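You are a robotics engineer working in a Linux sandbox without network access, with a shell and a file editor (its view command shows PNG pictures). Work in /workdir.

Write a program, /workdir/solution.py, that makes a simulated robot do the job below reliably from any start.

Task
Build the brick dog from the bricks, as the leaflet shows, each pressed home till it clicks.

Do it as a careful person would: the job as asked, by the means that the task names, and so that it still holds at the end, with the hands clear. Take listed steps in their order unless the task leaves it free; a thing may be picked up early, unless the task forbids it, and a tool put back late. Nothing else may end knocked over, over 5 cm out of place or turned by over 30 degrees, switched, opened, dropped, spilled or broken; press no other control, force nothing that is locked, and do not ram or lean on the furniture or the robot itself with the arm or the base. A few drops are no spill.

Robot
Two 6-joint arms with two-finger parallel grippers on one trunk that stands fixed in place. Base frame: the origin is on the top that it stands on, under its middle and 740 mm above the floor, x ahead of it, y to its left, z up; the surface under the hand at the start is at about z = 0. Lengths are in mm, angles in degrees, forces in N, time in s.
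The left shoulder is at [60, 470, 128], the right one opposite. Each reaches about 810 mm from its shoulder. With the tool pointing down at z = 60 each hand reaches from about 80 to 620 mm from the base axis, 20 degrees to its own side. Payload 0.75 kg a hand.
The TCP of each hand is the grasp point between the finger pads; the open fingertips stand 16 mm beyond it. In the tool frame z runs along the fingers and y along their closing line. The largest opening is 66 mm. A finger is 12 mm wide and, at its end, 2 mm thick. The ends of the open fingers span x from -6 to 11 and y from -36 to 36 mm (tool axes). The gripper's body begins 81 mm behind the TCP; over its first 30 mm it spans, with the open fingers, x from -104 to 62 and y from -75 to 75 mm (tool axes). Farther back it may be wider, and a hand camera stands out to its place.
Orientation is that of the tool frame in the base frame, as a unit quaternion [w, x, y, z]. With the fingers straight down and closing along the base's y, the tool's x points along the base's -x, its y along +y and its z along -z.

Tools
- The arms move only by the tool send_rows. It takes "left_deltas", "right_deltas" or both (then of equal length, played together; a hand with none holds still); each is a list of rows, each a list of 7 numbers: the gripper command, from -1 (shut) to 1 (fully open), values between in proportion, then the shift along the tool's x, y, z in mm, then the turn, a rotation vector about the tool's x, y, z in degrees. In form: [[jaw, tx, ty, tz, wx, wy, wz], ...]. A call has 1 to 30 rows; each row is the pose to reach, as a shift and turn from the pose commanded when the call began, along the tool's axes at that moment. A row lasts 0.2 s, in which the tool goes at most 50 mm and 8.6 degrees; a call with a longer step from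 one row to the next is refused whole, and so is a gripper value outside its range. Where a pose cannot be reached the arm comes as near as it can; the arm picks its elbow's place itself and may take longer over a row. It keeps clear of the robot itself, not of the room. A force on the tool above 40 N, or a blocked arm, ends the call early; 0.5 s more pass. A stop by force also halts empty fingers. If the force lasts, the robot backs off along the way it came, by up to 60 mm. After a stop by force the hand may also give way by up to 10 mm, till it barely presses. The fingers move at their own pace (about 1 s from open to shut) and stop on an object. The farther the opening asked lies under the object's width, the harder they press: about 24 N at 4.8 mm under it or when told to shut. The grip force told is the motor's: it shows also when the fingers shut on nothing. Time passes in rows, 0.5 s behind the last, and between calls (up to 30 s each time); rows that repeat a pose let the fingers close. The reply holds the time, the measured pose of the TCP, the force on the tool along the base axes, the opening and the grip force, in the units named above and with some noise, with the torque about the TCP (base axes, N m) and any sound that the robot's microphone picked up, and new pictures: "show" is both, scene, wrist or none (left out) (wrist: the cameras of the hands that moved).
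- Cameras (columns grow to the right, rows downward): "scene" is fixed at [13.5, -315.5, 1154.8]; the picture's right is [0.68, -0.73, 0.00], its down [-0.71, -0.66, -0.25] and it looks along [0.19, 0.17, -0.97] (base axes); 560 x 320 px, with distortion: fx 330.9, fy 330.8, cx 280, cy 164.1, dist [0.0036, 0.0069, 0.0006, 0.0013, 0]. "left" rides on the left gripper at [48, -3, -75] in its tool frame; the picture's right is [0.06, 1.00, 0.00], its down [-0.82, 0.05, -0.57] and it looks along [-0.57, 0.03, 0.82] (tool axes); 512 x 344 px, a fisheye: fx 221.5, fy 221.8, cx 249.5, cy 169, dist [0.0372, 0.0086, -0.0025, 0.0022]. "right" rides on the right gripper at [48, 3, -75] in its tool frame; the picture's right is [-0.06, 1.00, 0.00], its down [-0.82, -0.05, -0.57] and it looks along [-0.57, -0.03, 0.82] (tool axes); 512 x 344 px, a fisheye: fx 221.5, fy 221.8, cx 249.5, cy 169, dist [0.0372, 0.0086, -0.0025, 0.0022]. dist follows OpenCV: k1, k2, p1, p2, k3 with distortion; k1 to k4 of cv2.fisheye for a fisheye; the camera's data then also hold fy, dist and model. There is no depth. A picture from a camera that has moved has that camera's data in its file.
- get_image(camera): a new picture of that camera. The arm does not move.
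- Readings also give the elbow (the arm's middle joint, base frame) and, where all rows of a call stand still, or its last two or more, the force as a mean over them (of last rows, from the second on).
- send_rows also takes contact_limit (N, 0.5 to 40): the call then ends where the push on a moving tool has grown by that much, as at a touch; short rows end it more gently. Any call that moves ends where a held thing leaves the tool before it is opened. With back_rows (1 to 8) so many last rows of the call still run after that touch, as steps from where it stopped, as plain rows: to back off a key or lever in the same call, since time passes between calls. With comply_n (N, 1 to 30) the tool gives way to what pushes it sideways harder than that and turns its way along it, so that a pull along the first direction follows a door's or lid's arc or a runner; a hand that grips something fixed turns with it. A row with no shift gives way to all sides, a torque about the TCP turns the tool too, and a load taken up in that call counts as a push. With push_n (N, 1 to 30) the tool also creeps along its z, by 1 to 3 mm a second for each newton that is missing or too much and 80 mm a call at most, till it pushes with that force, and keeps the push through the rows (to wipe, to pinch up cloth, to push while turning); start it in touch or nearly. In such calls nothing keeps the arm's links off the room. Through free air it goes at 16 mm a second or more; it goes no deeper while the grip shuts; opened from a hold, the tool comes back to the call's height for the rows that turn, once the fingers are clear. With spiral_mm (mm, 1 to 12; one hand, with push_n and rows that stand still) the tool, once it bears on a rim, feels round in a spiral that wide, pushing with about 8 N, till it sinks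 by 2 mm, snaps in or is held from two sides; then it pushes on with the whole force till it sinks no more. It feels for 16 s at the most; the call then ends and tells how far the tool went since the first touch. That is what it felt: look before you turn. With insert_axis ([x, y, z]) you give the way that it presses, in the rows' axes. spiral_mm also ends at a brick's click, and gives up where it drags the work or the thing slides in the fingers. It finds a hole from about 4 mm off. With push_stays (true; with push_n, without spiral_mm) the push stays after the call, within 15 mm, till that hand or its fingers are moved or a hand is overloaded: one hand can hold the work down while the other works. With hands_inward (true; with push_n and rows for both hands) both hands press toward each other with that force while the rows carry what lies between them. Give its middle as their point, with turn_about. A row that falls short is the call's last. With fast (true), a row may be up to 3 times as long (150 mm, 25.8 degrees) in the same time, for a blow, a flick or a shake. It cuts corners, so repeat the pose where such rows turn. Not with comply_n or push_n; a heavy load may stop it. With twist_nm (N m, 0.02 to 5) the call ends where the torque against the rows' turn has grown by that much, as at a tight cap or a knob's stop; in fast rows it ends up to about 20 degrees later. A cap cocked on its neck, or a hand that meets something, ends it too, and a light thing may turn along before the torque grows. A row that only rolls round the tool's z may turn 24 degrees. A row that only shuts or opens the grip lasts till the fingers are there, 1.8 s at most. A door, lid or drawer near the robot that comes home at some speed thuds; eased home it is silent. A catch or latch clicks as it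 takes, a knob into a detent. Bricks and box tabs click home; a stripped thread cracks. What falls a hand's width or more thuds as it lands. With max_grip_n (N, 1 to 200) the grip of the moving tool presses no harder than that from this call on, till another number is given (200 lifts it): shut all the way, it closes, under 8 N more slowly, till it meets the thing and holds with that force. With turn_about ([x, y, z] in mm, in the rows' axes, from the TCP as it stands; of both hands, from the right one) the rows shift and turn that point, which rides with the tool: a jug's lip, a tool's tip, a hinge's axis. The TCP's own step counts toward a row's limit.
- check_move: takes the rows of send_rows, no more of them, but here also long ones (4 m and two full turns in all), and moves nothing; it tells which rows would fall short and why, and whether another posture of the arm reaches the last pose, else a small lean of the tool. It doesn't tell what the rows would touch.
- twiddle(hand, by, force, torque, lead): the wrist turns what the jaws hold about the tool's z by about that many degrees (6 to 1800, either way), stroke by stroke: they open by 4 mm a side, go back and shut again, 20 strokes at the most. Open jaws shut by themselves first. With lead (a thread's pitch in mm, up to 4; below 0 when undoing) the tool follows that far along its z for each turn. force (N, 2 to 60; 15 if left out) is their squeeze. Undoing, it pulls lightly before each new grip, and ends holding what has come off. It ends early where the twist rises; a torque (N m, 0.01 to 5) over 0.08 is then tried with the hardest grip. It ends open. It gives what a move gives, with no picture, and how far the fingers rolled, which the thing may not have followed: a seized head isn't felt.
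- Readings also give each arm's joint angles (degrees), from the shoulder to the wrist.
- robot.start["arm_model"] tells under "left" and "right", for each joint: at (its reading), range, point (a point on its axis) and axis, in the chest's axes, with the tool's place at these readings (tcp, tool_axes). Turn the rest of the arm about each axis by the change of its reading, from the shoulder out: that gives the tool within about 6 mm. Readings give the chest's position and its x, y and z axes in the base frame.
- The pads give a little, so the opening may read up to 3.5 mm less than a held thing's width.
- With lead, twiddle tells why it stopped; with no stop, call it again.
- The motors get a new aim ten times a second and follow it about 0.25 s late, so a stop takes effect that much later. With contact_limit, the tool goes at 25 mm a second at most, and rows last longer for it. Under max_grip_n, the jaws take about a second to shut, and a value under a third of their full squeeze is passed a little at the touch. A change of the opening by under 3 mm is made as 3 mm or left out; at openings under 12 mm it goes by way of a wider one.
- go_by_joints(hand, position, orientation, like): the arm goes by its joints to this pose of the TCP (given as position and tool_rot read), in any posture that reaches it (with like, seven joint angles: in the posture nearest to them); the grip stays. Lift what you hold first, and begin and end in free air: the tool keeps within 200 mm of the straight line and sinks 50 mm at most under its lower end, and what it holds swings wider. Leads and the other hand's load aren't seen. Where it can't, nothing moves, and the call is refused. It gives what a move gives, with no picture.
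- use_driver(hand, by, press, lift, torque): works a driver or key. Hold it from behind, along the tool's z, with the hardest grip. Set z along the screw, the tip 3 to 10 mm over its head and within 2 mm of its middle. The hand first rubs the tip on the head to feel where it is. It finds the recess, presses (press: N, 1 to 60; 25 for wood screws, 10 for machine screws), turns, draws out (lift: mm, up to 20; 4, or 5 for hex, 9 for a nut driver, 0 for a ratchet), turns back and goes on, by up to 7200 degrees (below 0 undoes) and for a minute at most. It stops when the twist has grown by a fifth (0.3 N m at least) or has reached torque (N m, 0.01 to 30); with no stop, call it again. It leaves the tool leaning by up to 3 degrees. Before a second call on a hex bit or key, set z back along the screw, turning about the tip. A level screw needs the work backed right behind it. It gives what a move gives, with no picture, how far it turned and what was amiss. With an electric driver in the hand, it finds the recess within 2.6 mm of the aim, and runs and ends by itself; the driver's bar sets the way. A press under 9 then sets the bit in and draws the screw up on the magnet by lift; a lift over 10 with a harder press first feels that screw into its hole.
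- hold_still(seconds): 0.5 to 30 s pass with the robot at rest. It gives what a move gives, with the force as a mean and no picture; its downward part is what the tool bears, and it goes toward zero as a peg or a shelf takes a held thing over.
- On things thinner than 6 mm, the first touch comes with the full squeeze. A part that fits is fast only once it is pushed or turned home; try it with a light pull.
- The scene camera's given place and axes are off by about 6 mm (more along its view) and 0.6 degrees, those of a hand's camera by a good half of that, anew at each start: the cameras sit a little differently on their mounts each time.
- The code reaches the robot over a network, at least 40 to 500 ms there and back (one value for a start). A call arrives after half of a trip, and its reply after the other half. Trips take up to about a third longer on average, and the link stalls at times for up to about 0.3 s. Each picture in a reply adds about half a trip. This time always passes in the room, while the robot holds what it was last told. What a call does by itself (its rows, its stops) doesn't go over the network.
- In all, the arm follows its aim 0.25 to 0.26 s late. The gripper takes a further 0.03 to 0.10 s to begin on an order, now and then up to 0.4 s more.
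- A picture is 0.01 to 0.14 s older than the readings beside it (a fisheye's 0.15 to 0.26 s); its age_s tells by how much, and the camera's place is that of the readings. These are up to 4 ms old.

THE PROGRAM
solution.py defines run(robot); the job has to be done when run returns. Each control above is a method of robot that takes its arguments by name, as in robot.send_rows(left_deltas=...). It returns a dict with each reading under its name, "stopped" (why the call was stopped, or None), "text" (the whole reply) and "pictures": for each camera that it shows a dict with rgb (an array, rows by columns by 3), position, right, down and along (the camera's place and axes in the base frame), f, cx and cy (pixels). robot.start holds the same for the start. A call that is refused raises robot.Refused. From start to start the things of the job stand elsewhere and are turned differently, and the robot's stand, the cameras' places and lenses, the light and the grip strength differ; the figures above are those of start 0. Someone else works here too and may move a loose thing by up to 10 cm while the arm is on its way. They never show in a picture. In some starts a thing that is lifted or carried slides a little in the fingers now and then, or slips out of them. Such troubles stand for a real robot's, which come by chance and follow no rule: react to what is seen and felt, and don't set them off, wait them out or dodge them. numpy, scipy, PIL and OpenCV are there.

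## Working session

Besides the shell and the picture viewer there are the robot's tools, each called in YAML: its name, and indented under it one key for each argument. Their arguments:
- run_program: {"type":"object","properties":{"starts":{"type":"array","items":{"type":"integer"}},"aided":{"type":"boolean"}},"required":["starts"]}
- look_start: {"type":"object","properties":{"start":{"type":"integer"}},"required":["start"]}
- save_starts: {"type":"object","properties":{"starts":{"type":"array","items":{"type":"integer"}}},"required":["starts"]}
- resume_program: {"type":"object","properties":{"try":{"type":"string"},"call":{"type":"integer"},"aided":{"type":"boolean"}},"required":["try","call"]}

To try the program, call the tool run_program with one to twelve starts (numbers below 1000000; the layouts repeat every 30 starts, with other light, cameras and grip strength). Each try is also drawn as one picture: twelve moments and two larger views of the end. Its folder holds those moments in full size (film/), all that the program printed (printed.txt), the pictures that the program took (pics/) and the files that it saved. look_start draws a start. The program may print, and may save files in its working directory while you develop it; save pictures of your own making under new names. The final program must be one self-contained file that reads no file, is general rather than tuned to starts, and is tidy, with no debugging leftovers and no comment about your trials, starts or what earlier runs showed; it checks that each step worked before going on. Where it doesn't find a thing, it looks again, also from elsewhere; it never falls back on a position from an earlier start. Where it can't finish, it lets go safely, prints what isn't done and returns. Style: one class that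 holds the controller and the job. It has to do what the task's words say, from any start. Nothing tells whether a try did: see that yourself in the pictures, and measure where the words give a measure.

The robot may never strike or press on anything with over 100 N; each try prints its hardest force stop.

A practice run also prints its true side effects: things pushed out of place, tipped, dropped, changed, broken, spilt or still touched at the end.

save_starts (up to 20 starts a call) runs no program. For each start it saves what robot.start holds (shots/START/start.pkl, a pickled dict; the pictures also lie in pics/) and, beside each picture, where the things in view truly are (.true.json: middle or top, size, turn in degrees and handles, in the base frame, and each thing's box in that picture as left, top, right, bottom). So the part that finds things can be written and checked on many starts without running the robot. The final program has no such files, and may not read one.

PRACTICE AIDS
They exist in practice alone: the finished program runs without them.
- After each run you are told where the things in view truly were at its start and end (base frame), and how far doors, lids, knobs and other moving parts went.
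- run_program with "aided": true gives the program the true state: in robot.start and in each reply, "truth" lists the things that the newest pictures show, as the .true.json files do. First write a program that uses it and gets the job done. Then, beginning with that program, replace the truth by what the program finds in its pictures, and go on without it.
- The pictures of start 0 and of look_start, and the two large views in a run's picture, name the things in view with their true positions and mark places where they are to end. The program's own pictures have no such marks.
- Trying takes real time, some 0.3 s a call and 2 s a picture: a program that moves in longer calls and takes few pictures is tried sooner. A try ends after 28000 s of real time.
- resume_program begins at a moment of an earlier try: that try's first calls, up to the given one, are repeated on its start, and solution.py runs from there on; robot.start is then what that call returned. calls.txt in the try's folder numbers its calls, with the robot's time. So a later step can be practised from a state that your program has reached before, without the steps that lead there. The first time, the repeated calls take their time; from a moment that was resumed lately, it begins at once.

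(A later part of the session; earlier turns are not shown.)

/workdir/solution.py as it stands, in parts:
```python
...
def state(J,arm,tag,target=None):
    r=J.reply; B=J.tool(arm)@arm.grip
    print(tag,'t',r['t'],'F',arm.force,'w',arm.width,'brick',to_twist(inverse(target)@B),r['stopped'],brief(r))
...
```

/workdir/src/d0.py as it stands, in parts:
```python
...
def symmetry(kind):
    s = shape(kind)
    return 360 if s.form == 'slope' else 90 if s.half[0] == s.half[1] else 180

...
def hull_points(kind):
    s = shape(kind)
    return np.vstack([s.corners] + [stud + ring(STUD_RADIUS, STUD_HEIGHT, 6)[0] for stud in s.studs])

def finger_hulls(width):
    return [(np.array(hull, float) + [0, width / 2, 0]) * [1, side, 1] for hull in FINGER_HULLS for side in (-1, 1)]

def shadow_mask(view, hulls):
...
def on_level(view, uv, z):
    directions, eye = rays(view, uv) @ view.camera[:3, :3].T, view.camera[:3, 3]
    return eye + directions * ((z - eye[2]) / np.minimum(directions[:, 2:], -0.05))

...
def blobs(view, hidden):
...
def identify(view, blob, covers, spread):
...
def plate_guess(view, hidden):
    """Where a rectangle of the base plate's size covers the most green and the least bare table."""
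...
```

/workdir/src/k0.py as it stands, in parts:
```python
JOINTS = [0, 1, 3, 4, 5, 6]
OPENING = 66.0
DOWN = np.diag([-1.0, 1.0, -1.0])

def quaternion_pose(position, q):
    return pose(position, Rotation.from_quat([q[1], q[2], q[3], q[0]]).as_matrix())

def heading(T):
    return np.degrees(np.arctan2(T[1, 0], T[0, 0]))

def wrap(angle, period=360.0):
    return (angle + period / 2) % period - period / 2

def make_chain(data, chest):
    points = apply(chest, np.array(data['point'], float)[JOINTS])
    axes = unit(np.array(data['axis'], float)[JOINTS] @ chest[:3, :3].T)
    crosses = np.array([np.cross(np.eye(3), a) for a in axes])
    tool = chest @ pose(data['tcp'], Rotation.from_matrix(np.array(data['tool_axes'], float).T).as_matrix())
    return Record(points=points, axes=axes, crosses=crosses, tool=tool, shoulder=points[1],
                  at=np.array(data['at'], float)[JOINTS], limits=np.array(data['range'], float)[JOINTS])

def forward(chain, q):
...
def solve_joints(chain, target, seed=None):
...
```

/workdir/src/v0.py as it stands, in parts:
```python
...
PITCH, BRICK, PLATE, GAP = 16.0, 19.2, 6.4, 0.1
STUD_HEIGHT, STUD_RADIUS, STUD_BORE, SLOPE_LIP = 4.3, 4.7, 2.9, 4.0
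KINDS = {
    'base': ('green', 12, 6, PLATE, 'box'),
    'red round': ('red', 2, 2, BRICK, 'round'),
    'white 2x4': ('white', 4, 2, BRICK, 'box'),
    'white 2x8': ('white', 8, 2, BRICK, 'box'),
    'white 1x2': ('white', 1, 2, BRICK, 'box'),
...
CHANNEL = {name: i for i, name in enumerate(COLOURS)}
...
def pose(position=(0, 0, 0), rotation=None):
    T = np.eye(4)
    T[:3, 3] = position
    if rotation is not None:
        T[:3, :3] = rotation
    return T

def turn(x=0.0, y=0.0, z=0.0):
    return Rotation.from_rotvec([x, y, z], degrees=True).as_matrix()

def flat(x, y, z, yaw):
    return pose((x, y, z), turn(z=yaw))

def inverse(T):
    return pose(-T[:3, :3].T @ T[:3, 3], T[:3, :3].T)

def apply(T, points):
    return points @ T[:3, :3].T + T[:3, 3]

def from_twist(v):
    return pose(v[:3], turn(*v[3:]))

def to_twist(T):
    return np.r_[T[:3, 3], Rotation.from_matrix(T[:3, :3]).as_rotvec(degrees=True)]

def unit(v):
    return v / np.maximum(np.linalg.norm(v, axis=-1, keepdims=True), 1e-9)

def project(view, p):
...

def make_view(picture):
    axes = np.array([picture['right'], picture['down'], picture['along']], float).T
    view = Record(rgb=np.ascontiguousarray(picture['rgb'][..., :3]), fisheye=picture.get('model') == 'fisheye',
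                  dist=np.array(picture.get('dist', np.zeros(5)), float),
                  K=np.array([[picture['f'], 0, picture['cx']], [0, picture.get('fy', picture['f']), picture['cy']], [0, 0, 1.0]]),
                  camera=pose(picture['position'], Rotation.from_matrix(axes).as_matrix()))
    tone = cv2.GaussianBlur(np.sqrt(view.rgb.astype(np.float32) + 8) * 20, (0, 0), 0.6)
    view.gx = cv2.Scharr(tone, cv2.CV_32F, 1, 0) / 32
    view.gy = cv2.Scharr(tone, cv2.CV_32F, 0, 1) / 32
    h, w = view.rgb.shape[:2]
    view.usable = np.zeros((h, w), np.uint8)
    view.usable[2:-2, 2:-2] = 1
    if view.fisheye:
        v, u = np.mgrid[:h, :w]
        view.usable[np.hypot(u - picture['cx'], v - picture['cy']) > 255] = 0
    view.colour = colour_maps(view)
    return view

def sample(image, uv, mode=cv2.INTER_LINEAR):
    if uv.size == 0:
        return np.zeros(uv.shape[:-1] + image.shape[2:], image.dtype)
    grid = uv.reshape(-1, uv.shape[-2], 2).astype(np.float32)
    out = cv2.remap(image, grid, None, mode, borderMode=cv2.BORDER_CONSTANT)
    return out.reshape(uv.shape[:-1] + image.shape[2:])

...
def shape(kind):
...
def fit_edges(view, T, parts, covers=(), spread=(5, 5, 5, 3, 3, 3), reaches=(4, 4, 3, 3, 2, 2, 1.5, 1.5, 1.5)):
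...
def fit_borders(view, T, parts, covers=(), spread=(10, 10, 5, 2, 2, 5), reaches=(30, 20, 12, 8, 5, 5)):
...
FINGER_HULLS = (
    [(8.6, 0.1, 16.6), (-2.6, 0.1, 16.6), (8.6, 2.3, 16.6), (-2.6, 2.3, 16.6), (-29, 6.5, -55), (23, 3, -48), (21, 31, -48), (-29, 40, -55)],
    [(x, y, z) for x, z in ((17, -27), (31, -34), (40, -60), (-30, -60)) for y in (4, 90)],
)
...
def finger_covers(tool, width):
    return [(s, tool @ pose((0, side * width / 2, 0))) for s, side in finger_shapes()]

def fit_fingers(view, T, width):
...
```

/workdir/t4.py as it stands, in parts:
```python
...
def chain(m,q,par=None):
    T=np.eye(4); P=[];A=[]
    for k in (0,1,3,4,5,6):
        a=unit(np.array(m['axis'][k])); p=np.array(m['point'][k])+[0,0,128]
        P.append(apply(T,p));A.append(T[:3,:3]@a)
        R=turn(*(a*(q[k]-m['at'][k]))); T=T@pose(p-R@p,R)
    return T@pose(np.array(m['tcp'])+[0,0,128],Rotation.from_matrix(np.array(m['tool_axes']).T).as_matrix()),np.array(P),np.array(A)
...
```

```bash
cd /workdir && cat src/d0.py src/e1.py src/r3.py
```

```text
COMPASS = np.c_[np.cos(np.arange(24) * np.pi / 12), np.sin(np.arange(24) * np.pi / 12)]
FAMILIES = (('white', 'black'), ('orange',), ('red',), ('blue',))

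def symmetry(kind):
    s = shape(kind)
    return 360 if s.form == 'slope' else 90 if s.half[0] == s.half[1] else 180

@lru_cache(None)
def hull_points(kind):
    s = shape(kind)
    return np.vstack([s.corners] + [stud + ring(STUD_RADIUS, STUD_HEIGHT, 6)[0] for stud in s.studs])

def finger_hulls(width):
    return [(np.array(hull, float) + [0, width / 2, 0]) * [1, side, 1] for hull in FINGER_HULLS for side in (-1, 1)]

def shadow_mask(view, hulls):
    mask, back = np.zeros(view.usable.shape, np.uint8), inverse(view.camera)
    for corners in hulls:
        for face in apply(back, corners)[ConvexHull(corners).simplices]:
            border = np.vstack([np.linspace(a, b, 8) for a, b in zip(face, np.roll(face, -1, 0))])
            if border[:, 2].max() > 0:
                cv2.fillPoly(mask, [project(view, border).round().astype(np.int32)], 1)
    return mask

def on_level(view, uv, z):
    directions, eye = rays(view, uv) @ view.camera[:3, :3].T, view.camera[:3, 3]
    return eye + directions * ((z - eye[2]) / np.minimum(directions[:, 2:], -0.05))

def patches(view, colours, hidden):
    chance = sum(view.colour[CHANNEL[c]] for c in colours)
    mask = ((chance > 0.5) & (hidden == 0) & (view.usable > 0)).astype(np.uint8)
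    mask = cv2.morphologyEx(cv2.morphologyEx(mask, cv2.MORPH_CLOSE, np.ones((3, 3))), cv2.MORPH_OPEN, np.ones((3, 3)))
    return [c for c in cv2.findContours(mask, cv2.RETR_EXTERNAL, cv2.CHAIN_APPROX_NONE)[0] if cv2.contourArea(c) > 30]

def sheets(view, hidden):
    """Outlines of white things that are larger than any brick."""
    return [c for c in patches(view, ('white',), hidden) if np.ptp(on_level(view, c, 0), axis=0).max() > 190]

def blobs(view, hidden):
    hidden = cv2.drawContours(hidden.copy(), sheets(view, hidden), -1, 1, cv2.FILLED)
    blocked = cv2.dilate(hidden | (1 - view.usable), np.ones((3, 3), np.uint8))
    for colours in FAMILIES:
        for contour in patches(view, colours, hidden):
            u, v = contour[:, 0].T
            hull = cv2.convexHull(contour)
            moments = cv2.moments(hull)
            shares = {c: view.colour[CHANNEL[c]][v, u].mean() for c in colours}
            yield Record(colours=colours, shares=shares, outline=hull[:, 0].astype(float), cut=blocked[v, u].mean(),
                         centre=np.array([moments['m10'], moments['m01']]) / moments['m00'])

def outline_guesses(view, blob, kind):
    """Poses on the table whose silhouette fits the blob, with the misfit in mm."""
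    s = shape(kind)
    centre = on_level(view, blob.centre, s.height / 2 + 1)[0] * [1, 1, 0]
    yaws = np.arange(0, symmetry(kind), 3.0)
    back = inverse(view.camera)
    uv = project(view, apply(back, np.array([hull_points(kind) @ turn(z=yaw).T for yaw in yaws]) + centre))
    J = (project(view, apply(back, centre + np.eye(3)[:2])) - project(view, apply(back, centre))).T
    size = np.sqrt(abs(np.linalg.det(J)))
    gaps = (blob.outline @ COMPASS.T).max(0) - (uv @ COMPASS.T).max(1) - (1.2 if s.colour == 'black' else 0.3)
    shifts = np.linalg.lstsq(COMPASS @ J, gaps.T, rcond=None)[0].T
    rest = gaps - shifts @ (COMPASS @ J).T
    misfit = np.sqrt(rest.var(1) + 0.3 * rest.mean(1) ** 2) / size
    if s.form == 'round':
        chosen = range(0, len(yaws), 5)
    else:
        chosen = np.flatnonzero((misfit <= np.roll(misfit, 1)) & (misfit < np.roll(misfit, -1)))
        chosen = sorted(chosen, key=lambda k: misfit[k])[:4 if s.form == 'slope' else 2]
    return [Record(kind=kind, misfit=misfit[k], size=size, place=flat(*(centre[:2] + shifts[k]), 0, yaws[k])) for k in chosen]

def identify(view, blob, covers, spread):
    guesses = [g for kind in KINDS if KINDS[kind][0] in blob.colours for g in outline_guesses(view, blob, kind)]
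    least = min(g.misfit for g in guesses)
    guesses = [g for g in guesses if g.misfit < min(least + 1.5, 2.8 + 0.03 * shape(g.kind).half[0])]
    for g in guesses:
        s, T = shape(g.kind), inverse(view.camera) @ g.place
        reach = max(3, 2.5 * g.size)
        g.fit = fit_edges(view, T, [(s, np.eye(4))], [(c, inverse(g.place) @ p) for c, p in covers], spread, (reach, reach, 3, 2, 2, 1.5, 1.5))
        g.score = (g.fit.match - 0.15) * g.fit.count ** 0.45 - 0.5 * g.misfit + blob.shares[s.colour]
    return sorted(guesses, key=lambda g: -g.score)

def plate_guess(view, hidden):
    """Where a rectangle of the base plate's size covers the most green and the least bare table."""
    free = (hidden == 0) & (view.usable > 0)
    green = np.argwhere(free & (view.colour[CHANNEL['green']] > 0.7))[:, ::-1]
    if len(green) < 300:
        return None
    centre, span = np.median(on_level(view, green[::5], PLATE), 0), np.arange(-240, 241, 3.0)
    grid = np.stack(np.meshgrid(span, span, indexing='ij'), -1)
    worth = ((view.colour[CHANNEL['green']] - view.colour[CHANNEL['wood']]) * free).astype(np.float32)
    best = None
    for yaw in np.arange(0, 180, 3.0):
        points = grid @ turn(z=yaw)[:, :2].T + centre
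        sums = cv2.boxFilter(sample(worth, project(view, apply(inverse(view.camera), points))), -1, (33, 65), borderType=cv2.BORDER_CONSTANT)
        k = np.unravel_index(sums.argmax(), sums.shape)
        if best is None or sums[k] > best.share:
            best = Record(share=sums[k], x=points[k][0], y=points[k][1], yaw=yaw)
    return best
np.set_printoptions(suppress=True,precision=2,linewidth=160)
def brief(r):
    return [l for l in r['text'].split('\n') if not l.startswith(('left_','right_','chest','t:','truth','right joints','left joints'))]
def near_truth(J,name,xy):
    ts=[t for t in J.reply.get('truth',[]) if name in t['name']]
    return min(ts,key=lambda t:np.hypot(t['centre'][0]-xy[0],t['centre'][1]-xy[1])) if ts else None
def inhand(J,arm):
    view=J.look(arm); T=inverse(arm.mount)@arm.grip; cov=finger_covers(inverse(arm.grip),arm.width)
    f=fit_edges(view,T,arm.held.parts,cov,spread=(3,3,3,3,3,3),reaches=(5,5,4,3,3,2,2,1.5,1.5))
    g=arm.mount@f.T; print('  inhand',round(f.match,2),len(f.uv),to_twist(inverse(arm.grip)@g),'abs',to_twist(pose(rotation=DOWN)@g),'sd',np.sqrt(np.diag(np.linalg.inv(f.H))))
    J.log[-1].setdefault('fits',[]).append(('held',0,f.match,len(f.uv),None,f.uv))
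    arm.grip=g
def see(J,arm,th):
    s=J.sight(arm,J.look(arm),th); 0 and print('  sight',th.kind,round(s.coarse,2),round(s.match,2),s.count,s.gap,'->',J.state[th.slots]); return s
def pick(J,arm,th,off=0,tip=6):
    def above(z):
        x,y,yaw=J.state[th.slots]; return down(x,y,z,yaw+off)@pose((-3,0,0))
    arm.jaw=1.0
    J.move(arm,above(110),show='wrist'); see(J,arm,th)
    J.move(arm,above(70),pace=15,show='wrist'); see(J,arm,th)
    print(' settle',J.settle(arm,above(48))); see(J,arm,th)
    print(' settle',J.settle(arm,above(16+tip),tries=2)); see(J,arm,th)
    arm.grip=inverse(J.tool(arm))@J.place_of(th); arm.held=th
    arm.jaw=-1.0; r=J.play(arm,[arm.command]*2,show='wrist'); print('closed',arm.width,r[arm.hand+'_grasp_force'],brief(r))
    inhand(J,arm)
    J.move(arm,above(90),pace=15,show='wrist'); inhand(J,arm)
def state(J,arm,tag,target=None):
    r=J.reply; B=J.tool(arm)@arm.grip
    print(tag,'t',r['t'],'F',arm.force,'w',arm.width,'brick',to_twist(inverse(target)@B),r['stopped'],brief(r))
def rel(J,arm,P,spot):
    v=J.look(arm); T=inverse(arm.mount)@arm.grip
    f=fit_edges(v,T,arm.held.parts,finger_covers(inverse(arm.grip),arm.width),spread=(3,3,3,3,3,3)); arm.grip=arm.mount@f.T
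    J.cov[P.slots,P.slots]+=1.0
    J.sight(arm,v,P)
    return to_twist(inverse(J.place_of(P)@spot)@J.tool(arm)@arm.grip)
def run(robot):
    J=Job(robot); arm=J.arms[1]; rng=np.random.default_rng(1)
    try:
        b=J.add_thing('orange 2x2',300,-417,51-90); P=J.add_thing('base',302,-206,89)
        J.jump(arm,J.joints_for(arm,down(300,-300,200,0)))
        pick(J,arm,b,off=90,tip=8)
        spot=flat(-64,0,PLATE,-90)
        def over(z,x=0,y=0): return J.place_of(P)@spot@pose((x,y,z))@inverse(arm.grip)
        J.move(arm,over(90),show='wrist'); see(J,arm,P)
        J.move(arm,over(45),pace=15,show='wrist'); see(J,arm,P)
        J.move(arm,over(14),pace=8,show='wrist'); see(J,arm,P)
        J.shake_in(arm,over(13),show='wrist'); rel(J,arm,P,spot)
        lead=arm.lead.copy(); lead[1]=-0.15
        def press(limit):
          for k in range(12):
            lever=forward(arm.chain,arm.q)[1][2]; d=-np.array([0,lever[1],lever[2]*1.0,0,0,0])/np.linalg.norm(lever[1:3])**2*3.0
            r=J.glide(arm,arm.command+d,pace=1,rest=0,show='wrist'); h=rel(J,arm,P,spot)
            print('   press',h[:3],'F',arm.force[2],'grip z %.2f'%arm.grip[2,3],brief(r))
            if 'click' in r['text']: return True
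            if r['stopped'] or arm.force[2]>limit: break
        for rad in (1.5,1.5,1.5,1,1,0.6,0.6,0,0,0,0,0):
            a=rng.uniform(0,6.3); x,y=rad*np.cos(a),rad*np.sin(a)
            path=[J.joints_for(arm,over(z,x,y),arm.q)+lead+(-1)**k*(1-k/15)*DITHER for k,z in enumerate(np.r_[np.linspace(13,3,12),3,3,3,3])]
            r=J.play(arm,path,show='wrist'); 
            goal=J.joints_for(arm,over(to_twist(inverse(J.place_of(P)@spot)@J.tool(arm)@arm.grip)[2],x,y),arm.q); err=goal-arm.q; err[1]=0
            h=rel(J,arm,P,spot); lead+=0.5*err
            print('aim %.1f %.1f'%(x,y),'touch',h,'F',arm.force[2],err,brief(r))
            if np.hypot(*h[:2])<1.3:
                if press(22 if np.hypot(*h[:2])>0.6 else 33): break
            J.glide(arm,J.joints_for(arm,pose((0,0,12))@J.tool(arm),arm.q)+lead+[0,-1,0,0,0,0],pace=3,show='wrist'); rel(J,arm,P,spot)
        print(near_truth(J,'two-by-two',(300,-270)))
    finally: J.save()
```

```bash
cd /workdir && cat dev.py tools.py lv.py t12.py; tail -30 runs/016*/printed.txt; ls runs/016*; ls shots/0 shots/0/pics
```

```text
import sys; sys.path.insert(0,'/workdir/src')
from tools import montage, load
import pickle, json, time, cv2, numpy as np
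np.set_printoptions(suppress=True,precision=2,linewidth=160)
def overlay(view,uvs,S=3,box=None,cols=((0,255,255),(255,0,255),(255,255,0),(0,0,255))):
    im=(255*(view.rgb[...,::-1]/255.)**0.75).astype(np.uint8)
    x0,y0,x1,y1=box or (0,0,im.shape[1],im.shape[0])
    x0=max(0,int(x0));y0=max(0,int(y0))
    im=cv2.resize(im[y0:int(y1),x0:int(x1)],None,fx=S,fy=S,interpolation=cv2.INTER_CUBIC)
    for uv,c in zip(uvs,cols*20):
        for u,v in uv: cv2.circle(im,(int(round(((u-x0+.5)*S-.5)*4)),int(round(((v-y0+.5)*S-.5)*4))),3,c,-1,cv2.LINE_AA,2)
    return im
PAL=np.array([(60,100,120),(0,200,0),(255,255,255),(0,140,255),(0,0,255),(255,80,0),(0,0,0)],np.float32)
def colim(v): return (np.stack(v.colour,-1)@PAL).astype(np.uint8)
from scipy.spatial.transform import Rotation
def qR(q): return Rotation.from_quat([*q[1:],q[0]]).as_matrix()
NAMES={'green base plate':'base','white two-by-four brick':'white 2x4','red round brick':'red round','orange two-by-two brick':'orange 2x2','white two-by-eight brick':'white 2x8','black two-by-three brick':'black 2x3','orange two-by-three brick':'orange 2x3','orange two-by-two sloped brick':'orange slope','blue two-by-three building plate':'blue plate','white one-by-two brick':'white 1x2','orange two-by-four brick':'orange 2x4','black round plate':'black round','black two-by-two sloped brick':'black slope'}
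def truth(i):
    T={}
    for c in ['scene','left','right']:
        for t in json.load(open(f'/workdir/shots/{i%30}/pics/000_{c}.true.json'))['things']: T[(t['name'],tuple(t['centre']))]=t
    return [(NAMES[t['name']],t['centre'],t['yaw']) for t in T.values()]
import cv2, numpy as np
def montage(paths, out, cols=3, scale=1.0, labels=None):
    ims=[cv2.imread(p) if isinstance(p,str) else p for p in paths]
    ims=[cv2.resize(i,None,fx=scale,fy=scale,interpolation=cv2.INTER_CUBIC) for i in ims]
    h=max(i.shape[0] for i in ims); w=max(i.shape[1] for i in ims)
    rows=(len(ims)+cols-1)//cols
    M=np.zeros((rows*h,cols*w,3),np.uint8)
    for k,i in enumerate(ims):
        M[k//cols*h:k//cols*h+i.shape[0],k%cols*w:k%cols*w+i.shape[1]]=i
        if labels: cv2.putText(M,str(labels[k]),(k%cols*w+4,k//cols*h+16),0,0.55,(0,255,255),2)
    cv2.imwrite(out,M)
import pickle, json
def load(i): return pickle.load(open(f'/workdir/shots/{i}/start.pkl','rb'))
def camK(p): return np.array([[p['f'],0,p['cx']],[0,p.get('fy',p['f']),p['cy']],[0,0,1.]])
def camR(p): return np.array([p['right'],p['down'],p['along']],float).T
def rays(p,uv):
    uv=np.array(uv,float).reshape(-1,1,2)
    if p['model']=='fisheye': n=cv2.fisheye.undistortPoints(uv,camK(p),np.array(p['dist'],float))
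    else: n=cv2.undistortPoints(uv,camK(p),np.array(p['dist'],float))
    n=n.reshape(-1,2); d=np.c_[n,np.ones(len(n))]@camR(p).T
    return d/np.linalg.norm(d,axis=1)[:,None]
def onz(p,uv,z=0):
    d=rays(p,uv); o=np.array(p['position'],float); return o+d*((z-o[2])/d[:,2])[:,None]
from dev import *
import sys
exec(open('src/v0.py').read())
def frames(run,idx,out='tmp/a.png',box=(130,20,380,230),S=2,cols=4):
    L=pickle.load(open(f'runs/{run}/log.pkl','rb')); ims=[];lab=[]
    P=[(i,l) for i,l in enumerate(L) if l['hand'] in l['reply'].get('pictures',{})]
    for i,l in P:
        if idx is not None and i not in idx: continue
        v=Record(rgb=l['reply']['pictures'][l['hand']]['rgb'])
        ims.append(overlay(v,[f[-1] for f in l.get('fits',[])],S,box)); lab.append(i)
    montage(ims,out,cols,labels=lab); return [i for i,_ in P]
if __name__=='__main__': print(frames(sys.argv[1],eval(sys.argv[2]) if len(sys.argv)>2 else None))
from dev import *
import sys
exec(open('src/v0.py').read()+open('src/k0.py').read()+open('src/d0.py').read())
from multiprocessing import Pool
def one(a):
    i,h=a; s=load(i); v=make_view(s['pictures'][h]); tool=quaternion_pose(s[h+'_position'],s[h+'_tool_rot'])
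    M=inverse(fit_fingers(v,inverse(v.camera)@tool,66).T); v.camera=tool@M
    hid=shadow_mask(v,[apply(tool,c) for c in finger_hulls(66)]); out=[]; t0=time.time(); uv=[]
    im=overlay(v,[],2); im[cv2.resize(hid,None,fx=2,fy=2)>0]//=2
    for b in blobs(v,hid):
        p=on_level(v,b.centre,10)[0]
        if b.cut>0.05 or np.linalg.norm(p[:2]-v.camera[:2,3])>v.camera[2,3]: continue
        G=identify(v,b,finger_covers(tool,66),(5,5,10,3,3,5))
        if not G: continue
        g=G[0]; other=[x for x in G if x.kind!=g.kind]
        T=[t for t in truth(i) if KINDS[t[0]][0] in b.colours and np.hypot(*(np.array(t[1][:2])-p[:2]))<45]
        T.sort(key=lambda t:np.hypot(*(np.array(t[1][:2])-p[:2])))
        out.append((i,h,g.kind,T[0][0] if T else None,round(g.misfit,2),round(g.fit.match,2),round(g.score-other[0].score,2) if other else 9,round(g.size,2),p[:2].round(),round(heading(v.camera@g.fit.T)-T[0][2]) if T else 0))
        for u in g.fit.uv: im[int(u[1]*2+.5),int(u[0]*2+.5)]=(255,255,0)
        cv2.putText(im,'%s %.2f'%(g.kind.split()[-1],g.fit.match),tuple(int(x) for x in b.centre*2+[12,-15]),0,.45,(0,255,255))
    cv2.imwrite(f'tmp/det_{i}_{h}.png',im[:420])
    return out,time.time()-t0
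R=Pool(2).map(one,[(i,h) for i in range(30) for h in('left','right')])
O=[o for r in R for o in r[0]]; print('time',np.mean([r[1] for r in R]),len(O))
for k in KINDS:
    ok=[o for o in O if o[2]==o[3]==k]
    if ok: print(k,len(ok),'misfit',np.percentile([o[4] for o in ok],[50,90,100]),'match',np.percentile([o[5] for o in ok],[0,10,50]),'margin',np.percentile([o[6] for o in ok],[0,10,50]))
for o in O:
    if o[2]!=o[3] and (o[3] or (o[5]>.3 and o[2] not in('orange 2x2','black slope'))): print(*o)
print([o[-1] for o in O if o[2]==o[3]=='orange slope'])
 settle [ 0.68  1.42 -0.05  0.02 -0.11 -0.07]
 settle [ 1.45  0.11  0.65  0.16 -0.46  0.15]
closed 30.7 23.8 []
  inhand 0.65 212 [-0.91 -1.33  0.1   0.    0.03 -0.15] abs [ -3.41  -0.19 -23.09   0.21  -0.69 -90.07] sd [0.2  0.16 0.26 0.4  0.59 0.36]
  inhand 0.73 225 [-0.09  0.06 -0.2  -0.08  0.18  0.02] abs [ -3.35  -0.1  -23.29   0.29  -0.48 -90.05] sd [0.19 0.14 0.23 0.33 0.57 0.32]
aim -1.5 -0.1 touch [-0.08  0.02  3.44  0.14  0.03  0.15] F 4.6 [0.03 0.   0.01 0.05 0.08 0.04] []
   press [-0.05 -0.02  3.  ] F 6.7 grip z 22.56 []
   press [-0.06 -0.    1.96] F 10.4 grip z 22.60 []
   press [-0.09  0.05  0.03] F 11.1 grip z 22.58 ['heard: click']
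{'name': 'orange two-by-two brick', 'centre': [300.0, -271.0, 18.0], 'size': [32.0, 32.0, 23.0], 'yaw': 89.0, 'tilt': 0, 'foot_top_z': [6.0, 30.0]}
calls.txt
film
film.png
log.pkl
pics
printed.txt
solution.py
shots/0:
pics
start.pkl

shots/0/pics:
000_left.json
000_left.png
000_left.true.json
000_right.json
000_right.png
000_right.true.json
000_scene.json
000_scene.png
000_scene.true.json
```

View /workdir/start0/pics/000_scene.png

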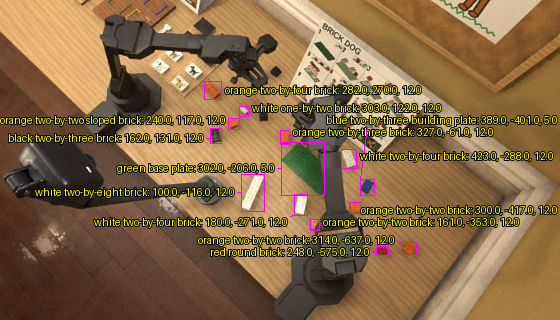

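View /workdir/start0/pics/000_right.png

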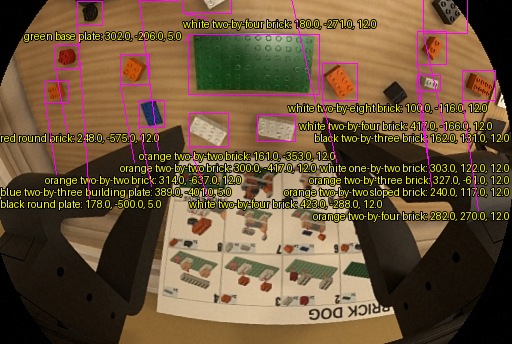

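```bash
cd /workdir && cat > src/g0.py <<'EOF'

TIP = np.array([3.0, 0.0, 16.0])
BODY_BOXES = (((-35, 35), (-78, 78), (-110, -68)), ((35, 64), (-14, 14), (-100, -62)),
              ((-118, -30), (-28, 28), (-160, -85)), ((-40, 40), (-40, 40), (-245, -110)))
LEAFLET_LEAN = 21.0

def down(x, y, z, yaw):
    return pose((x, y, z), turn(z=yaw) @ DOWN)

def raised(T, lift):
    return pose((0, 0, lift)) @ T

def turned_about(T, pivot, rotation):
    return pose(pivot, rotation) @ pose(-np.asarray(pivot)) @ T

def box_surface(spans, spacing):
    axes = [np.linspace(low, high, int((high - low) / spacing) + 2) for low, high in spans]
    points = np.stack(np.meshgrid(*axes), -1).reshape(-1, 3)
    return points[np.isclose(points[..., None], np.array(spans)).any((1, 2))]

@lru_cache(None)
def hand_parts():
    corners = np.array(FINGER_HULLS[0])
    tip, root = corners[[0, 1, 3, 2]], corners[[5, 4, 7, 6]]
    rims = [tip + (root - tip) * s for s in np.linspace(0, 1.1, 13) ** 1.5]
    finger = np.vstack([rim + (np.roll(rim, 1, 0) - rim) * s for rim in rims for s in (0, 1 / 3, 2 / 3)])
    return finger, np.vstack([box_surface(spans, 22) for spans in BODY_BOXES])

def hand_points(width):
    finger, body = hand_parts()
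    finger = finger + [0, width / 2, 0]
    return np.vstack([finger, finger * [1, -1, 1], body])

def solid(place, half, top, rounding=0.0):
    """An upright box with rounded sides that reaches down without end."""
    return Record(back=inverse(place), half=np.array(half, float), top=top, rounding=rounding)

def part_solids(s, place):
    rounding = s.half[0] if s.form == 'round' else 0.0
    studs = solid(place @ pose(s.studs.mean(0)), np.ptp(s.studs[:, :2], axis=0) / 2 + STUD_RADIUS, STUD_HEIGHT, STUD_RADIUS)
    return [solid(place, s.half, s.height, rounding), studs]

def distances(solids, points):
    """Signed distance from each point to the nearest solid."""
    back = np.array([s.back for s in solids])
    rounding, top = np.array([[s.rounding, s.top] for s in solids]).T[..., None]
    local = points @ back[:, :3, :3].transpose(0, 2, 1) + back[:, None, :3, 3]
    x, y = np.moveaxis(np.abs(local[..., :2]) - np.array([s.half for s in solids])[:, None], -1, 0) + rounding
    side = np.hypot(np.maximum(x, 0), np.maximum(y, 0)) + np.minimum(np.maximum(x, y), 0) - rounding
    above = local[..., 2] - top
    return (np.hypot(np.maximum(side, 0), np.maximum(above, 0)) + np.minimum(np.maximum(side, above), 0)).min(0)

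def clearance(solids, tool, points):
    """Least room round points that ride on the tool; those far from the fingertips need more."""
    return float((distances(solids, apply(tool, points)) - 0.05 * np.clip(TIP[2] - points[:, 2], 0, 120)).min())

@lru_cache(None)
def grasps(kind):
    """Ways to hold an upright brick, the most upright first."""
    s, ways = shape(kind), []
    for yaw in range(0, 360, 15 if s.form == 'round' else 90):
        across = 1 if yaw % 180 == 0 or s.form == 'round' else 0
        width = 2 * s.half[across]
        if width > 50 or (s.form == 'slope' and across == 0):
            continue
        for pitch in (0, 8, -8, 16, -16, 24, -24):
            for roll in (0, 5, -5, 10, -10):
                dip = 5.6 * abs(np.sin(np.radians(pitch))) + width / 2 * abs(np.sin(np.radians(roll)))
                height = 7.5 + 0.5 * dip if s.height == BRICK else 2.0 + 0.7 * dip
                if height > s.height - 2.5:
                    continue
                centre = pose((-5.5 if s.form == 'slope' else 0, 0, height + 3))
                tool = centre @ down(0, 0, 0, yaw) @ pose(rotation=turn(y=pitch) @ turn(x=roll)) @ pose([0, 0, 3] - TIP)
                cost = (pitch / 12) ** 2 + abs(roll) * 0.8 + (width > 40) + 0.5 * (yaw % 90 != 0) + (width < 20)
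                ways.append(Record(tool=tool, width=width, cost=cost, level=roll == 0))
    return sorted(ways, key=lambda way: way.cost)
EOF
cat > src/j0.py <<'EOF'

ARM_SPREAD = np.array([1.5, 1.5, 1.5, 2, 2, 2.5, 1, 1, 0.7, 0.7, 0.7, 0.2, 0.2, 0.3, 2, 2, 2, 0.4, 0.4, 0.5])
ARM_DRIFT = np.r_[0.03, 0.03, 0.04, 0.06, 0.06, 0.06, np.zeros(8), 0.15, 0.15, 0.15, 0, 0, 0]
SIGHT_NOISE = np.diag(np.array([0.15, 0.15, 0.3, 0.12, 0.12, 0.08]) ** 2)
DITHER = np.array([0.3, 0, 0.8, 0.5, 0.5, 0.5])
SURVEY_ROWS = {'left': (110, 340), 'right': (-110, -320, -500)}
SURVEY_VIEWS = ((290, 6), (330, 24), (230, -8), (230, -30))
Setback = RuntimeError

def bend(chain, q, errors):
    out = q + errors[:6]
    out[1:3] += errors[6:8] * forward(chain, q)[1][2, 1:3] * 180 / np.pi / 400
    return out

def true_tool(chain, q, errors):
    return from_twist(errors[14:]) @ forward(chain, bend(chain, q, errors))[0] @ from_twist(errors[8:14])

def slopes(function, x, step=0.01):
    y = function(x)
    return np.array([(function(x + d) - y) / step for d in np.eye(len(x)) * step]).T

def resting_lead(chain, q):
    """How far the command has to lead each joint to bear the arm's weight."""
    lever = np.abs(forward(chain, q)[1][2, 1:3]) * 180 / np.pi
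    return np.array([0, -0.0022 * lever[0], -0.0013 * lever[1], 0, 0, 0])

def joint_path(chain, start, goal, pace):
    gap = max(np.linalg.norm(forward(chain, q)[1][:3] @ (goal - start)) for q in (start, goal))
    twist = max(np.linalg.norm(forward(chain, q)[1][3:] @ (goal - start)) for q in (start, goal))
    count = int(np.ceil(max(gap / pace, twist / min(7.5, pace / 2), 1)))
    return list(np.linspace(start, goal, count + 1)[1:])

class BrickDog:
    def __init__(self, robot):
        self.robot = robot
        self.state, self.cov = np.zeros(0), np.zeros((0, 0))
        self.dog, self.loose, self.paper, self.clicks = None, [], [], 0
        start = robot.start
        chest = pose(start['chest position'], Rotation.from_matrix(np.array(start['chest axes'], float).T).as_matrix())
        self.arms = [Record(hand=hand, side=side, chain=make_chain(start['arm_model'][hand], chest), jaw=1.0, q=None,
                            held=None, exact=False, parked=False, slots=self.add_state(np.zeros(20), ARM_SPREAD))
                     for hand, side in (('left', 1), ('right', -1))]
        self.read(start)
        for arm in self.arms:
            view = make_view(start['pictures'][arm.hand])
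            arm.mount = inverse(fit_fingers(view, inverse(view.camera) @ arm.reading, arm.width).T)
            arm.command = arm.q.copy()

    # Belief: one Kalman filter holds the errors of both arms and the places of all things.

    def add_state(self, values, spread):
        slots = len(self.state) + np.arange(len(values))
        self.state, self.cov = np.r_[self.state, values], np.pad(self.cov, (0, len(values)))
        self.cov[slots, slots] = np.square(spread)
        return slots

    def read(self, reply):
        self.pictures = dict(reply.get('pictures') or {})
        self.clicks += reply['text'].count('click')
        for arm in self.arms:
            arm.reading = quaternion_pose(reply[arm.hand + '_position'], reply[arm.hand + '_tool_rot'])
            arm.width, arm.push = reply[arm.hand + '_grip_width'], reply[arm.hand + '_wrist_force'][2]
            told = np.array(reply[arm.hand + '_joint angles'], float)[JOINTS]
            q = solve_joints(arm.chain, arm.reading, told)
            q = told if q is None or np.abs(q - told).max() > 1 else q
            if arm.q is not None:
                self.cov[arm.slots, arm.slots] += ARM_DRIFT ** 2 * np.linalg.norm(q - arm.q) / 30
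            arm.q = q

    def tool(self, arm, q=None):
        return true_tool(arm.chain, arm.q if q is None else q, self.state[arm.slots])

    def place_of(self, thing):
        x, y, yaw = self.state[thing.slots]
        return flat(x, y, 0, yaw)

    def set_place(self, thing, place, spread=15.0):
        self.state[thing.slots] = [*place[:2, 3], heading(place)]
        self.cov[thing.slots], self.cov[:, thing.slots] = 0, 0
        self.cov[thing.slots, thing.slots] = spread ** 2

    def new_thing(self, kind, place, **more):
        thing = Record(kind=kind, parts=[(shape(kind), np.eye(4))], slots=self.add_state(np.zeros(3), 1), **more)
        self.set_place(thing, place)
        return thing

    def prediction(self, arm, thing):
        """Where the camera should see the thing, and how that depends on the belief."""
        slots = np.r_[arm.slots, thing.slots]
        def seen(x):
            return inverse(true_tool(arm.chain, arm.q, x[:20]) @ arm.mount) @ flat(x[20], x[21], 0, x[22])
        T = seen(self.state[slots])
        A = slopes(lambda x: to_twist(inverse(T) @ seen(x)), self.state[slots])
        return Record(T=T, A=A, slots=slots, S=A @ self.cov[np.ix_(slots, slots)] @ A.T)

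    def update(self, arm, view, thing, fit):
        """Takes in a fitted pose. One far from the belief means that the thing was moved."""
        before = self.state.copy(), self.cov.copy()
        for _ in range(2):
            expected = self.prediction(arm, thing)
            S = expected.S + 2 * np.linalg.inv(fit.H) + SIGHT_NOISE
            surprise = to_twist(inverse(expected.T) @ fit.T)
            if surprise @ np.linalg.solve(S, surprise) < 36:
                gain = self.cov[:, expected.slots] @ expected.A.T @ np.linalg.inv(S)
                self.state += gain @ surprise
                self.cov -= gain @ S @ gain.T
                view.camera = self.tool(arm) @ arm.mount
                return True
            self.set_place(thing, view.camera @ fit.T)
        self.state, self.cov = before
        return False

    # Seeing

    def look(self, arm):
        picture = self.pictures.pop(arm.hand, None) or self.robot.get_image(camera=arm.hand)['pictures'][arm.hand]
        return make_view(picture, self.tool(arm) @ arm.mount)

    def covers(self, arm, T, thing=None):
        """What may hide a thing whose pose in the camera's frame is T, in the thing's frame."""
        tool = inverse(T) @ inverse(arm.mount)
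        covers = finger_covers(tool, arm.width)
        if arm.held and arm.held is not thing:
            covers.append((shape(arm.held.kind), tool @ arm.grip))
        if self.dog and self.dog is not thing:
            dog = tool @ inverse(self.tool(arm)) @ self.place_of(self.dog)
            covers += [(s, dog @ place) for s, place in self.dog.parts[1:]]
        return covers

    def measure(self, arm, view, thing, T, spread=None):
        if spread is not None:
            T = fit_borders(view, T, thing.parts, self.covers(arm, T, thing), spread).T
        return fit_edges(view, T, thing.parts, self.covers(arm, T, thing), (9,) * 6)

    def sight(self, arm, view, thing, looseness=0.1):
        """Finds a known thing near its believed place."""
        self.cov[thing.slots, thing.slots] += looseness ** 2
        expected = self.prediction(arm, thing)
        spread = (np.sqrt(np.diag(expected.S)) + [2, 2, 0.5, 0.3, 0.3, 1]) * [2, 2, 1, 1, 1, 2]
        fit = self.measure(arm, view, thing, expected.T, spread)
        return fit.match > 0.35 and fit.count > (150 if thing is self.dog else 40) and self.update(arm, view, thing, fit)

    def hidden(self, arm, view, parts=()):
        tool = self.tool(arm)
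        hulls = [apply(tool, hull) for hull in finger_hulls(arm.width)]
        if arm.held:
            hulls.append(apply(tool @ arm.grip, hull_points(arm.held.kind)))
        return shadow_mask(view, hulls + [apply(self.place_of(self.dog) @ place, hull_points(s.kind)) for s, place in parts])

    def spot_dog(self, arm, view, looseness=0.1):
        if self.dog and self.sight(arm, view, self.dog, looseness):
            return True
        guess = plate_guess(view, self.hidden(arm, view))
        if guess is None or guess.share < 0.3:
            return False
        dog = self.dog or self.new_thing('base', flat(guess.x, guess.y, 0, guess.yaw))
        known = self.state[dog.slots[2]]
        yaw = known + wrap(guess.yaw - known, 180)
        fits = [self.measure(arm, view, dog, inverse(view.camera) @ flat(guess.x, guess.y, 0, yaw + half), (15, 15, 10, 4, 4, 8))
                for half in (0, 180)[:len(dog.parts)]]
        fit = max(fits, key=lambda f: f.match)
        if fit.match > 0.35 and fit.count > 600 and self.update(arm, view, dog, fit):
            self.dog = dog
            return True
        return False

    def scan(self, arm):
        """Takes a picture and brings the list of loose bricks up to date."""
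        view = self.look(arm)
        self.spot_dog(arm, view)
        hidden = self.hidden(arm, view, self.dog.parts if self.dog else ())
        for thing in self.loose:
            thing.fresh = False
        self.loose = [thing for thing in self.loose if not self.is_gone(view, hidden, thing)]
        for blob in blobs(view, hidden):
            self.note_blob(arm, view, blob)
        return view

    def is_gone(self, view, hidden, thing):
        top = apply(self.place_of(thing), box_surface([(-8, 8), (-8, 8), (6, 6)], 4))
        uv = project(view, apply(inverse(view.camera), top))
        open_view = sample(view.usable * (hidden == 0).astype(np.uint8), uv, cv2.INTER_NEAREST).all()
        return open_view and sample(view.colour[CHANNEL['wood']], uv).mean() > 0.8

    def note_blob(self, arm, view, blob):
        centre, eye = on_level(view, blob.centre, 10)[0], view.camera[:3, 3]
        if np.linalg.norm(centre[:2] - eye[:2]) > 1.25 * eye[2] or distances(self.fixtures(), centre[None])[0] < 5:
            return
        def gap(thing):
            return np.linalg.norm(self.state[thing.slots[:2]] - centre[:2])
        alike = [thing for thing in self.loose if thing.colours == blob.colours and not thing.fresh]
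        thing = min(alike, key=gap, default=None)
        whole = blob.cut < 0.05
        if thing is None or gap(thing) > (28 if whole and thing.known else 50):
            kind = next(kind for kind in KINDS if KINDS[kind][0] in blob.colours)
            thing = self.new_thing(kind, pose(centre), colours=blob.colours, votes={}, known=False, fresh=False, detail=0.0)
            self.loose.append(thing)
        if not whole:
            return
        spread = np.sqrt(np.diag(self.prediction(arm, thing).S)[2:5]) + [2, 1, 1]
        guesses = identify(view, blob, self.covers(arm, inverse(view.camera)), (5, 5, *spread, 5))
        detail = view.K[0, 0] / np.linalg.norm(centre - eye)
        thing.detail = max(thing.detail, detail)
        guesses = [g for g in guesses if g.fit.match > 0.4]
        for kind in {g.kind for g in guesses}:
            lag = guesses[0].score - max(g.score for g in guesses if g.kind == kind)
            thing.votes[kind] = thing.votes.get(kind, 0) + detail ** 4 * np.exp(-2 * lag)
        best = next((g for g in guesses if g.kind == max(thing.votes, key=thing.votes.get)), None)
        if best is None:
            return
        offset = self.state[thing.slots[2]] - heading(view.camera @ best.fit.T)
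        T = best.fit.T @ flat(0, 0, 0, offset - wrap(offset, symmetry(best.kind)))
        if not thing.known or thing.kind != best.kind:
            thing.kind, thing.parts, thing.known = best.kind, [(shape(best.kind), np.eye(4))], True
            self.set_place(thing, view.camera @ T)
        thing.fresh = self.update(arm, view, thing, self.measure(arm, view, thing, T))

    # Room to move

    def fixtures(self):
        stands = [((0, 0), 25, 2000), ((0, 0), 47, 25)]
        stands += [(arm.chain.shoulder[:2], radius, top) for arm in self.arms for radius, top in ((52, 170), (95, 25))]
        return [solid(pose((*xy, 0)), (r, r), top, r) for xy, r, top in stands] + [solid(np.eye(4), (3000, 3000), 0)]

    def obstacles(self, skip=()):
        things = [thing for thing in self.loose + [self.dog] if thing and not any(thing is other for other in skip)]
        return self.fixtures() + [body for thing in things for s, place in thing.parts
                                  for body in part_solids(s, self.place_of(thing) @ place)]

    def joints_for(self, arm, target, seed=None):
        errors = self.state[arm.slots]
        target = inverse(from_twist(errors[14:])) @ target @ inverse(from_twist(errors[8:14]))
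        if np.linalg.norm(apply(target, np.array([0, 0, -WRIST])) - arm.chain.shoulder) > STRETCH:
            return None
        bent = solve_joints(arm.chain, target, seed)
        if bent is None:
            return None
        q = bent - errors[:6]
        q += bent - bend(arm.chain, q, errors)
        return q if (q > arm.chain.limits[:, 0] + 2.5).all() and (q < arm.chain.limits[:, 1] - 2.5).all() else None

    def reach(self, arm, target, seed=None, pivot=None):
        """Joints for the target, leaning about the pivot as far as the arm's length makes it necessary."""
        pivot = target[:3, 3] if pivot is None else pivot
        outward = unit((pivot - arm.chain.shoulder) * [1, 1, 0])
        for lean in range(0, 46, 3):
            q = self.joints_for(arm, turned_about(target, pivot, turn(*np.cross(outward, [0, 0, 1]) * lean)), seed)
            if q is not None:
                return q
        raise Setback('a pose is out of reach')

    # Moving

    def play(self, arm, path, show=False):
        """Sends joint poses as rows. Returns False if the call was cut short."""
        for first in range(0, len(path), 22):
            part = path[first:first + 22]
            back = inverse(forward(arm.chain, arm.command)[0])
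            rows = [[arm.jaw, *to_twist(back @ forward(arm.chain, q)[0]).tolist()] for q in part]
            pictures = 'wrist' if show and first + 22 >= len(path) else 'none'
            reply = self.robot.send_rows(**{arm.hand + '_deltas': rows}, show=pictures)
            self.read(reply)
            arm.command, arm.parked = part[-1].copy(), False
            if reply['stopped'] or 'out of reach' in reply['text']:
                arm.command, arm.exact = arm.q.copy(), False
                return False
        return True

    def synchronise(self, arm):
        """After a stop the commanded pose is known only roughly; a move by joints sets it anew."""
        q = arm.q + resting_lead(arm.chain, arm.q)
        T = forward(arm.chain, q)[0]
        x, y, z, w = Rotation.from_matrix(T[:3, :3]).as_quat().tolist()
        self.read(self.robot.go_by_joints(hand=arm.hand, position=T[:3, 3].tolist(), orientation=[w, x, y, z],
                                          like=np.insert(q, 2, 0).tolist()))
        arm.command, arm.exact = q, True

    def follow(self, arm, waypoints, pace=35.0, show=False):
        path = [arm.command]
        for q in waypoints:
            arm.lead = resting_lead(arm.chain, q)
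            path += joint_path(arm.chain, path[-1], q + arm.lead, pace)
        if not self.play(arm, path[1:] + path[-1:], show):
            raise Setback('a move was stopped')

    def load_points(self, arm):
        points = hand_points(max(arm.width, (arm.jaw + 1) * OPENING / 2))
        if arm.held:
            s = shape(arm.held.kind)
            points = np.vstack([points, apply(arm.grip, box_surface([*np.c_[-s.half, s.half], (0, s.height)], 16))])
        return points

    def via(self, arm, q, height, radius):
        """The pose of q, raised to a height and drawn in toward the shoulder."""
        T = self.tool(arm, q)
        out = (T[:3, 3] - arm.chain.shoulder) * [1, 1, 0]
        shift = unit(out) * (np.clip(np.linalg.norm(out), *radius) - np.linalg.norm(out)) + [0, 0, max(0, height - T[2, 3])]
        return self.reach(arm, pose(shift) @ T, q)

    def route(self, arm, goal):
        """The lowest way to the goal with room to spare, so that whatever slips falls only a little."""
        solids, points, best = self.obstacles(), self.load_points(arm), None
        def room(q):
            return clearance(solids, self.tool(arm, q), points)
        wanted = min(20, room(arm.q) - 2, room(goal) - 2)
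        for height in (65, 90, 120, 150, 180, 210, 240):
            for radius in ((0, 999), (230, 420), (280, 320)):
                ends = [[self.via(arm, q, height, r) for r in ((0, 999), radius)] for q in (arm.q, goal)]
                waypoints = ends[0] + ends[1][::-1] + [goal]
                legs = [joint_path(arm.chain, a, b, 25) for a, b in zip([arm.q] + waypoints, waypoints)]
                spare = min(room(q) - (wanted if k in (0, 4) else 20) for k, leg in enumerate(legs) for q in leg)
                if best is None or spare > best[0] + 1:
                    best = spare, waypoints
                if spare >= 0:
                    return waypoints
        if best[0] < -17:
            raise Setback('there is no free way')
        return best[1]

    def travel(self, arm, goal, show=True):
        for other in self.arms:
            if other is not arm:
                self.park(other)
        self.go(arm, goal, show)

    def go(self, arm, goal, show=False):
        self.follow(arm, self.route(arm, goal), 28.0 if arm.held else 40.0, show and arm.exact)
        if not arm.exact:
            self.synchronise(arm)

    def park(self, arm):
        if not arm.parked:
            self.go(arm, self.reach(arm, down(280, 450 * arm.side, 230, 0)))
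            arm.parked = True

    def survey(self):
        for arm in self.arms[::-1]:
            for row, y in enumerate(SURVEY_ROWS[arm.hand]):
                for x, pitch in SURVEY_VIEWS[::-1 if row % 2 else 1]:
                    self.travel(arm, self.reach(arm, down(x, y, 230, 0) @ pose(rotation=turn(y=-pitch))))
                    self.scan(arm)
EOF
python - <<'EOF'
import re
s=open('/workdir/src/v0.py').read()
s=s.replace("def make_view(picture):\n","def make_view(picture, camera=None):\n")
s=s.replace("camera=pose(picture['position'], Rotation.from_matrix(axes).as_matrix()))","camera=pose(picture['position'], Rotation.from_matrix(axes).as_matrix()) if camera is None else camera)")
open('/workdir/src/v0.py','w').write(s)
s=open('/workdir/src/k0.py').read()
s=s.replace("OPENING = 66.0\n","OPENING, WRIST, STRETCH = 66.0, 200.0, 602.0\n")
open('/workdir/src/k0.py','w').write(s)
EOF
cat > src/dev_tail.py <<'EOF'

import pickle, time, traceback
np.set_printoptions(suppress=True, precision=2, linewidth=160)
def brief(r):
    return [l[:230] for l in r['text'].split('\n') if not l.startswith(('left_','right_','chest','t:','truth','right joints','left joints'))]
class Dev(BrickDog):
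    def __init__(self, robot):
        self.log=[]; self.t=0; self.calls=0; self.truth={}; self.keep=True
        super().__init__(robot)
    def say(self,*a): print('[%d %.0f]'%(self.calls,self.t),*a)
    def read(self, reply):
        super().read(reply); self.t=reply['t']; self.reply=reply; self.calls+=1
        b=brief(reply)
        if self.calls>1 and (b or reply['stopped']): self.say('  reply',reply['stopped'],b)
    def look(self, arm):
        if arm.hand not in self.pictures:
            self.pictures[arm.hand]=self.robot.get_image(camera=arm.hand)['pictures'][arm.hand]; self.calls+=1
        p=dict(self.pictures[arm.hand]); v=super().look(arm)
        p['rgb']=cv2.imencode('.png',p['rgb'])[1]
        self.log.append(dict(picture=p,camera=v.camera.copy(),hand=arm.hand,q=arm.q.copy(),tool=self.tool(arm),mount=arm.mount,width=arm.width,t=self.t,call=self.calls,fits=[],
                             held=arm.held and arm.held.kind,grip=getattr(arm,'grip',None),who=[f.name for f in traceback.extract_stack()[-4:-1]],
                             dog=self.dog and (self.place_of(self.dog),len(self.dog.parts)),truth=self.reply.get('truth')))
        return v
    def measure(self, arm, view, thing, T, spread=None):
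        f=super().measure(arm, view, thing, T, spread)
        self.log[-1]['fits'].append((thing.kind,f.match,f.count,f.T,f.uv.astype(np.float32))); return f
    def update(self, arm, view, thing, fit):
        before=self.state[thing.slots].copy(); ok=super().update(arm, view, thing, fit)
        self.log[-1]['camera']=view.camera.copy()
        if not ok: self.say('  rejected',thing.kind,round(fit.match,2),fit.count,to_twist(inverse(self.place_of(thing))@view.camera@fit.T))
        elif thing is self.dog and np.abs(before-self.state[thing.slots]).max()>5: self.say('  dog moved',before,self.state[thing.slots])
        return ok
    def inventory(self):
        return [(t.kind if t.known else t.colours,self.state[t.slots].round(1).tolist(),round(t.detail,2),{k:round(v,2) for k,v in t.votes.items()}) for t in self.loose]
    def save(self):
        pickle.dump(dict(log=self.log,loose=self.inventory(),dog=self.dog and self.state[self.dog.slots],errors=[self.state[a.slots] for a in self.arms]),open('log.pkl','wb'))
EOF
cat > src/r5.py <<'EOF'
def run(robot):
    J=Dev(robot); t0=time.process_time()
    try:
        J.survey()
        a=J.arms[0]
        print(robot.check_move(left_deltas=[[1,0,0,10,0,0,0],[1,200,100,150,0,0,0],[1,-900,0,0,0,0,0]]))
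    finally: J.save()
    print(J.dog and J.state[J.dog.slots], len(J.loose), sum(t.known for t in J.loose), J.t, time.process_time()-t0)
EOF
cat src/v0.py src/k0.py src/d0.py src/g0.py src/j0.py src/dev_tail.py src/r5.py > solution.py; python -c "import solution"
```

```text
(no output)
```

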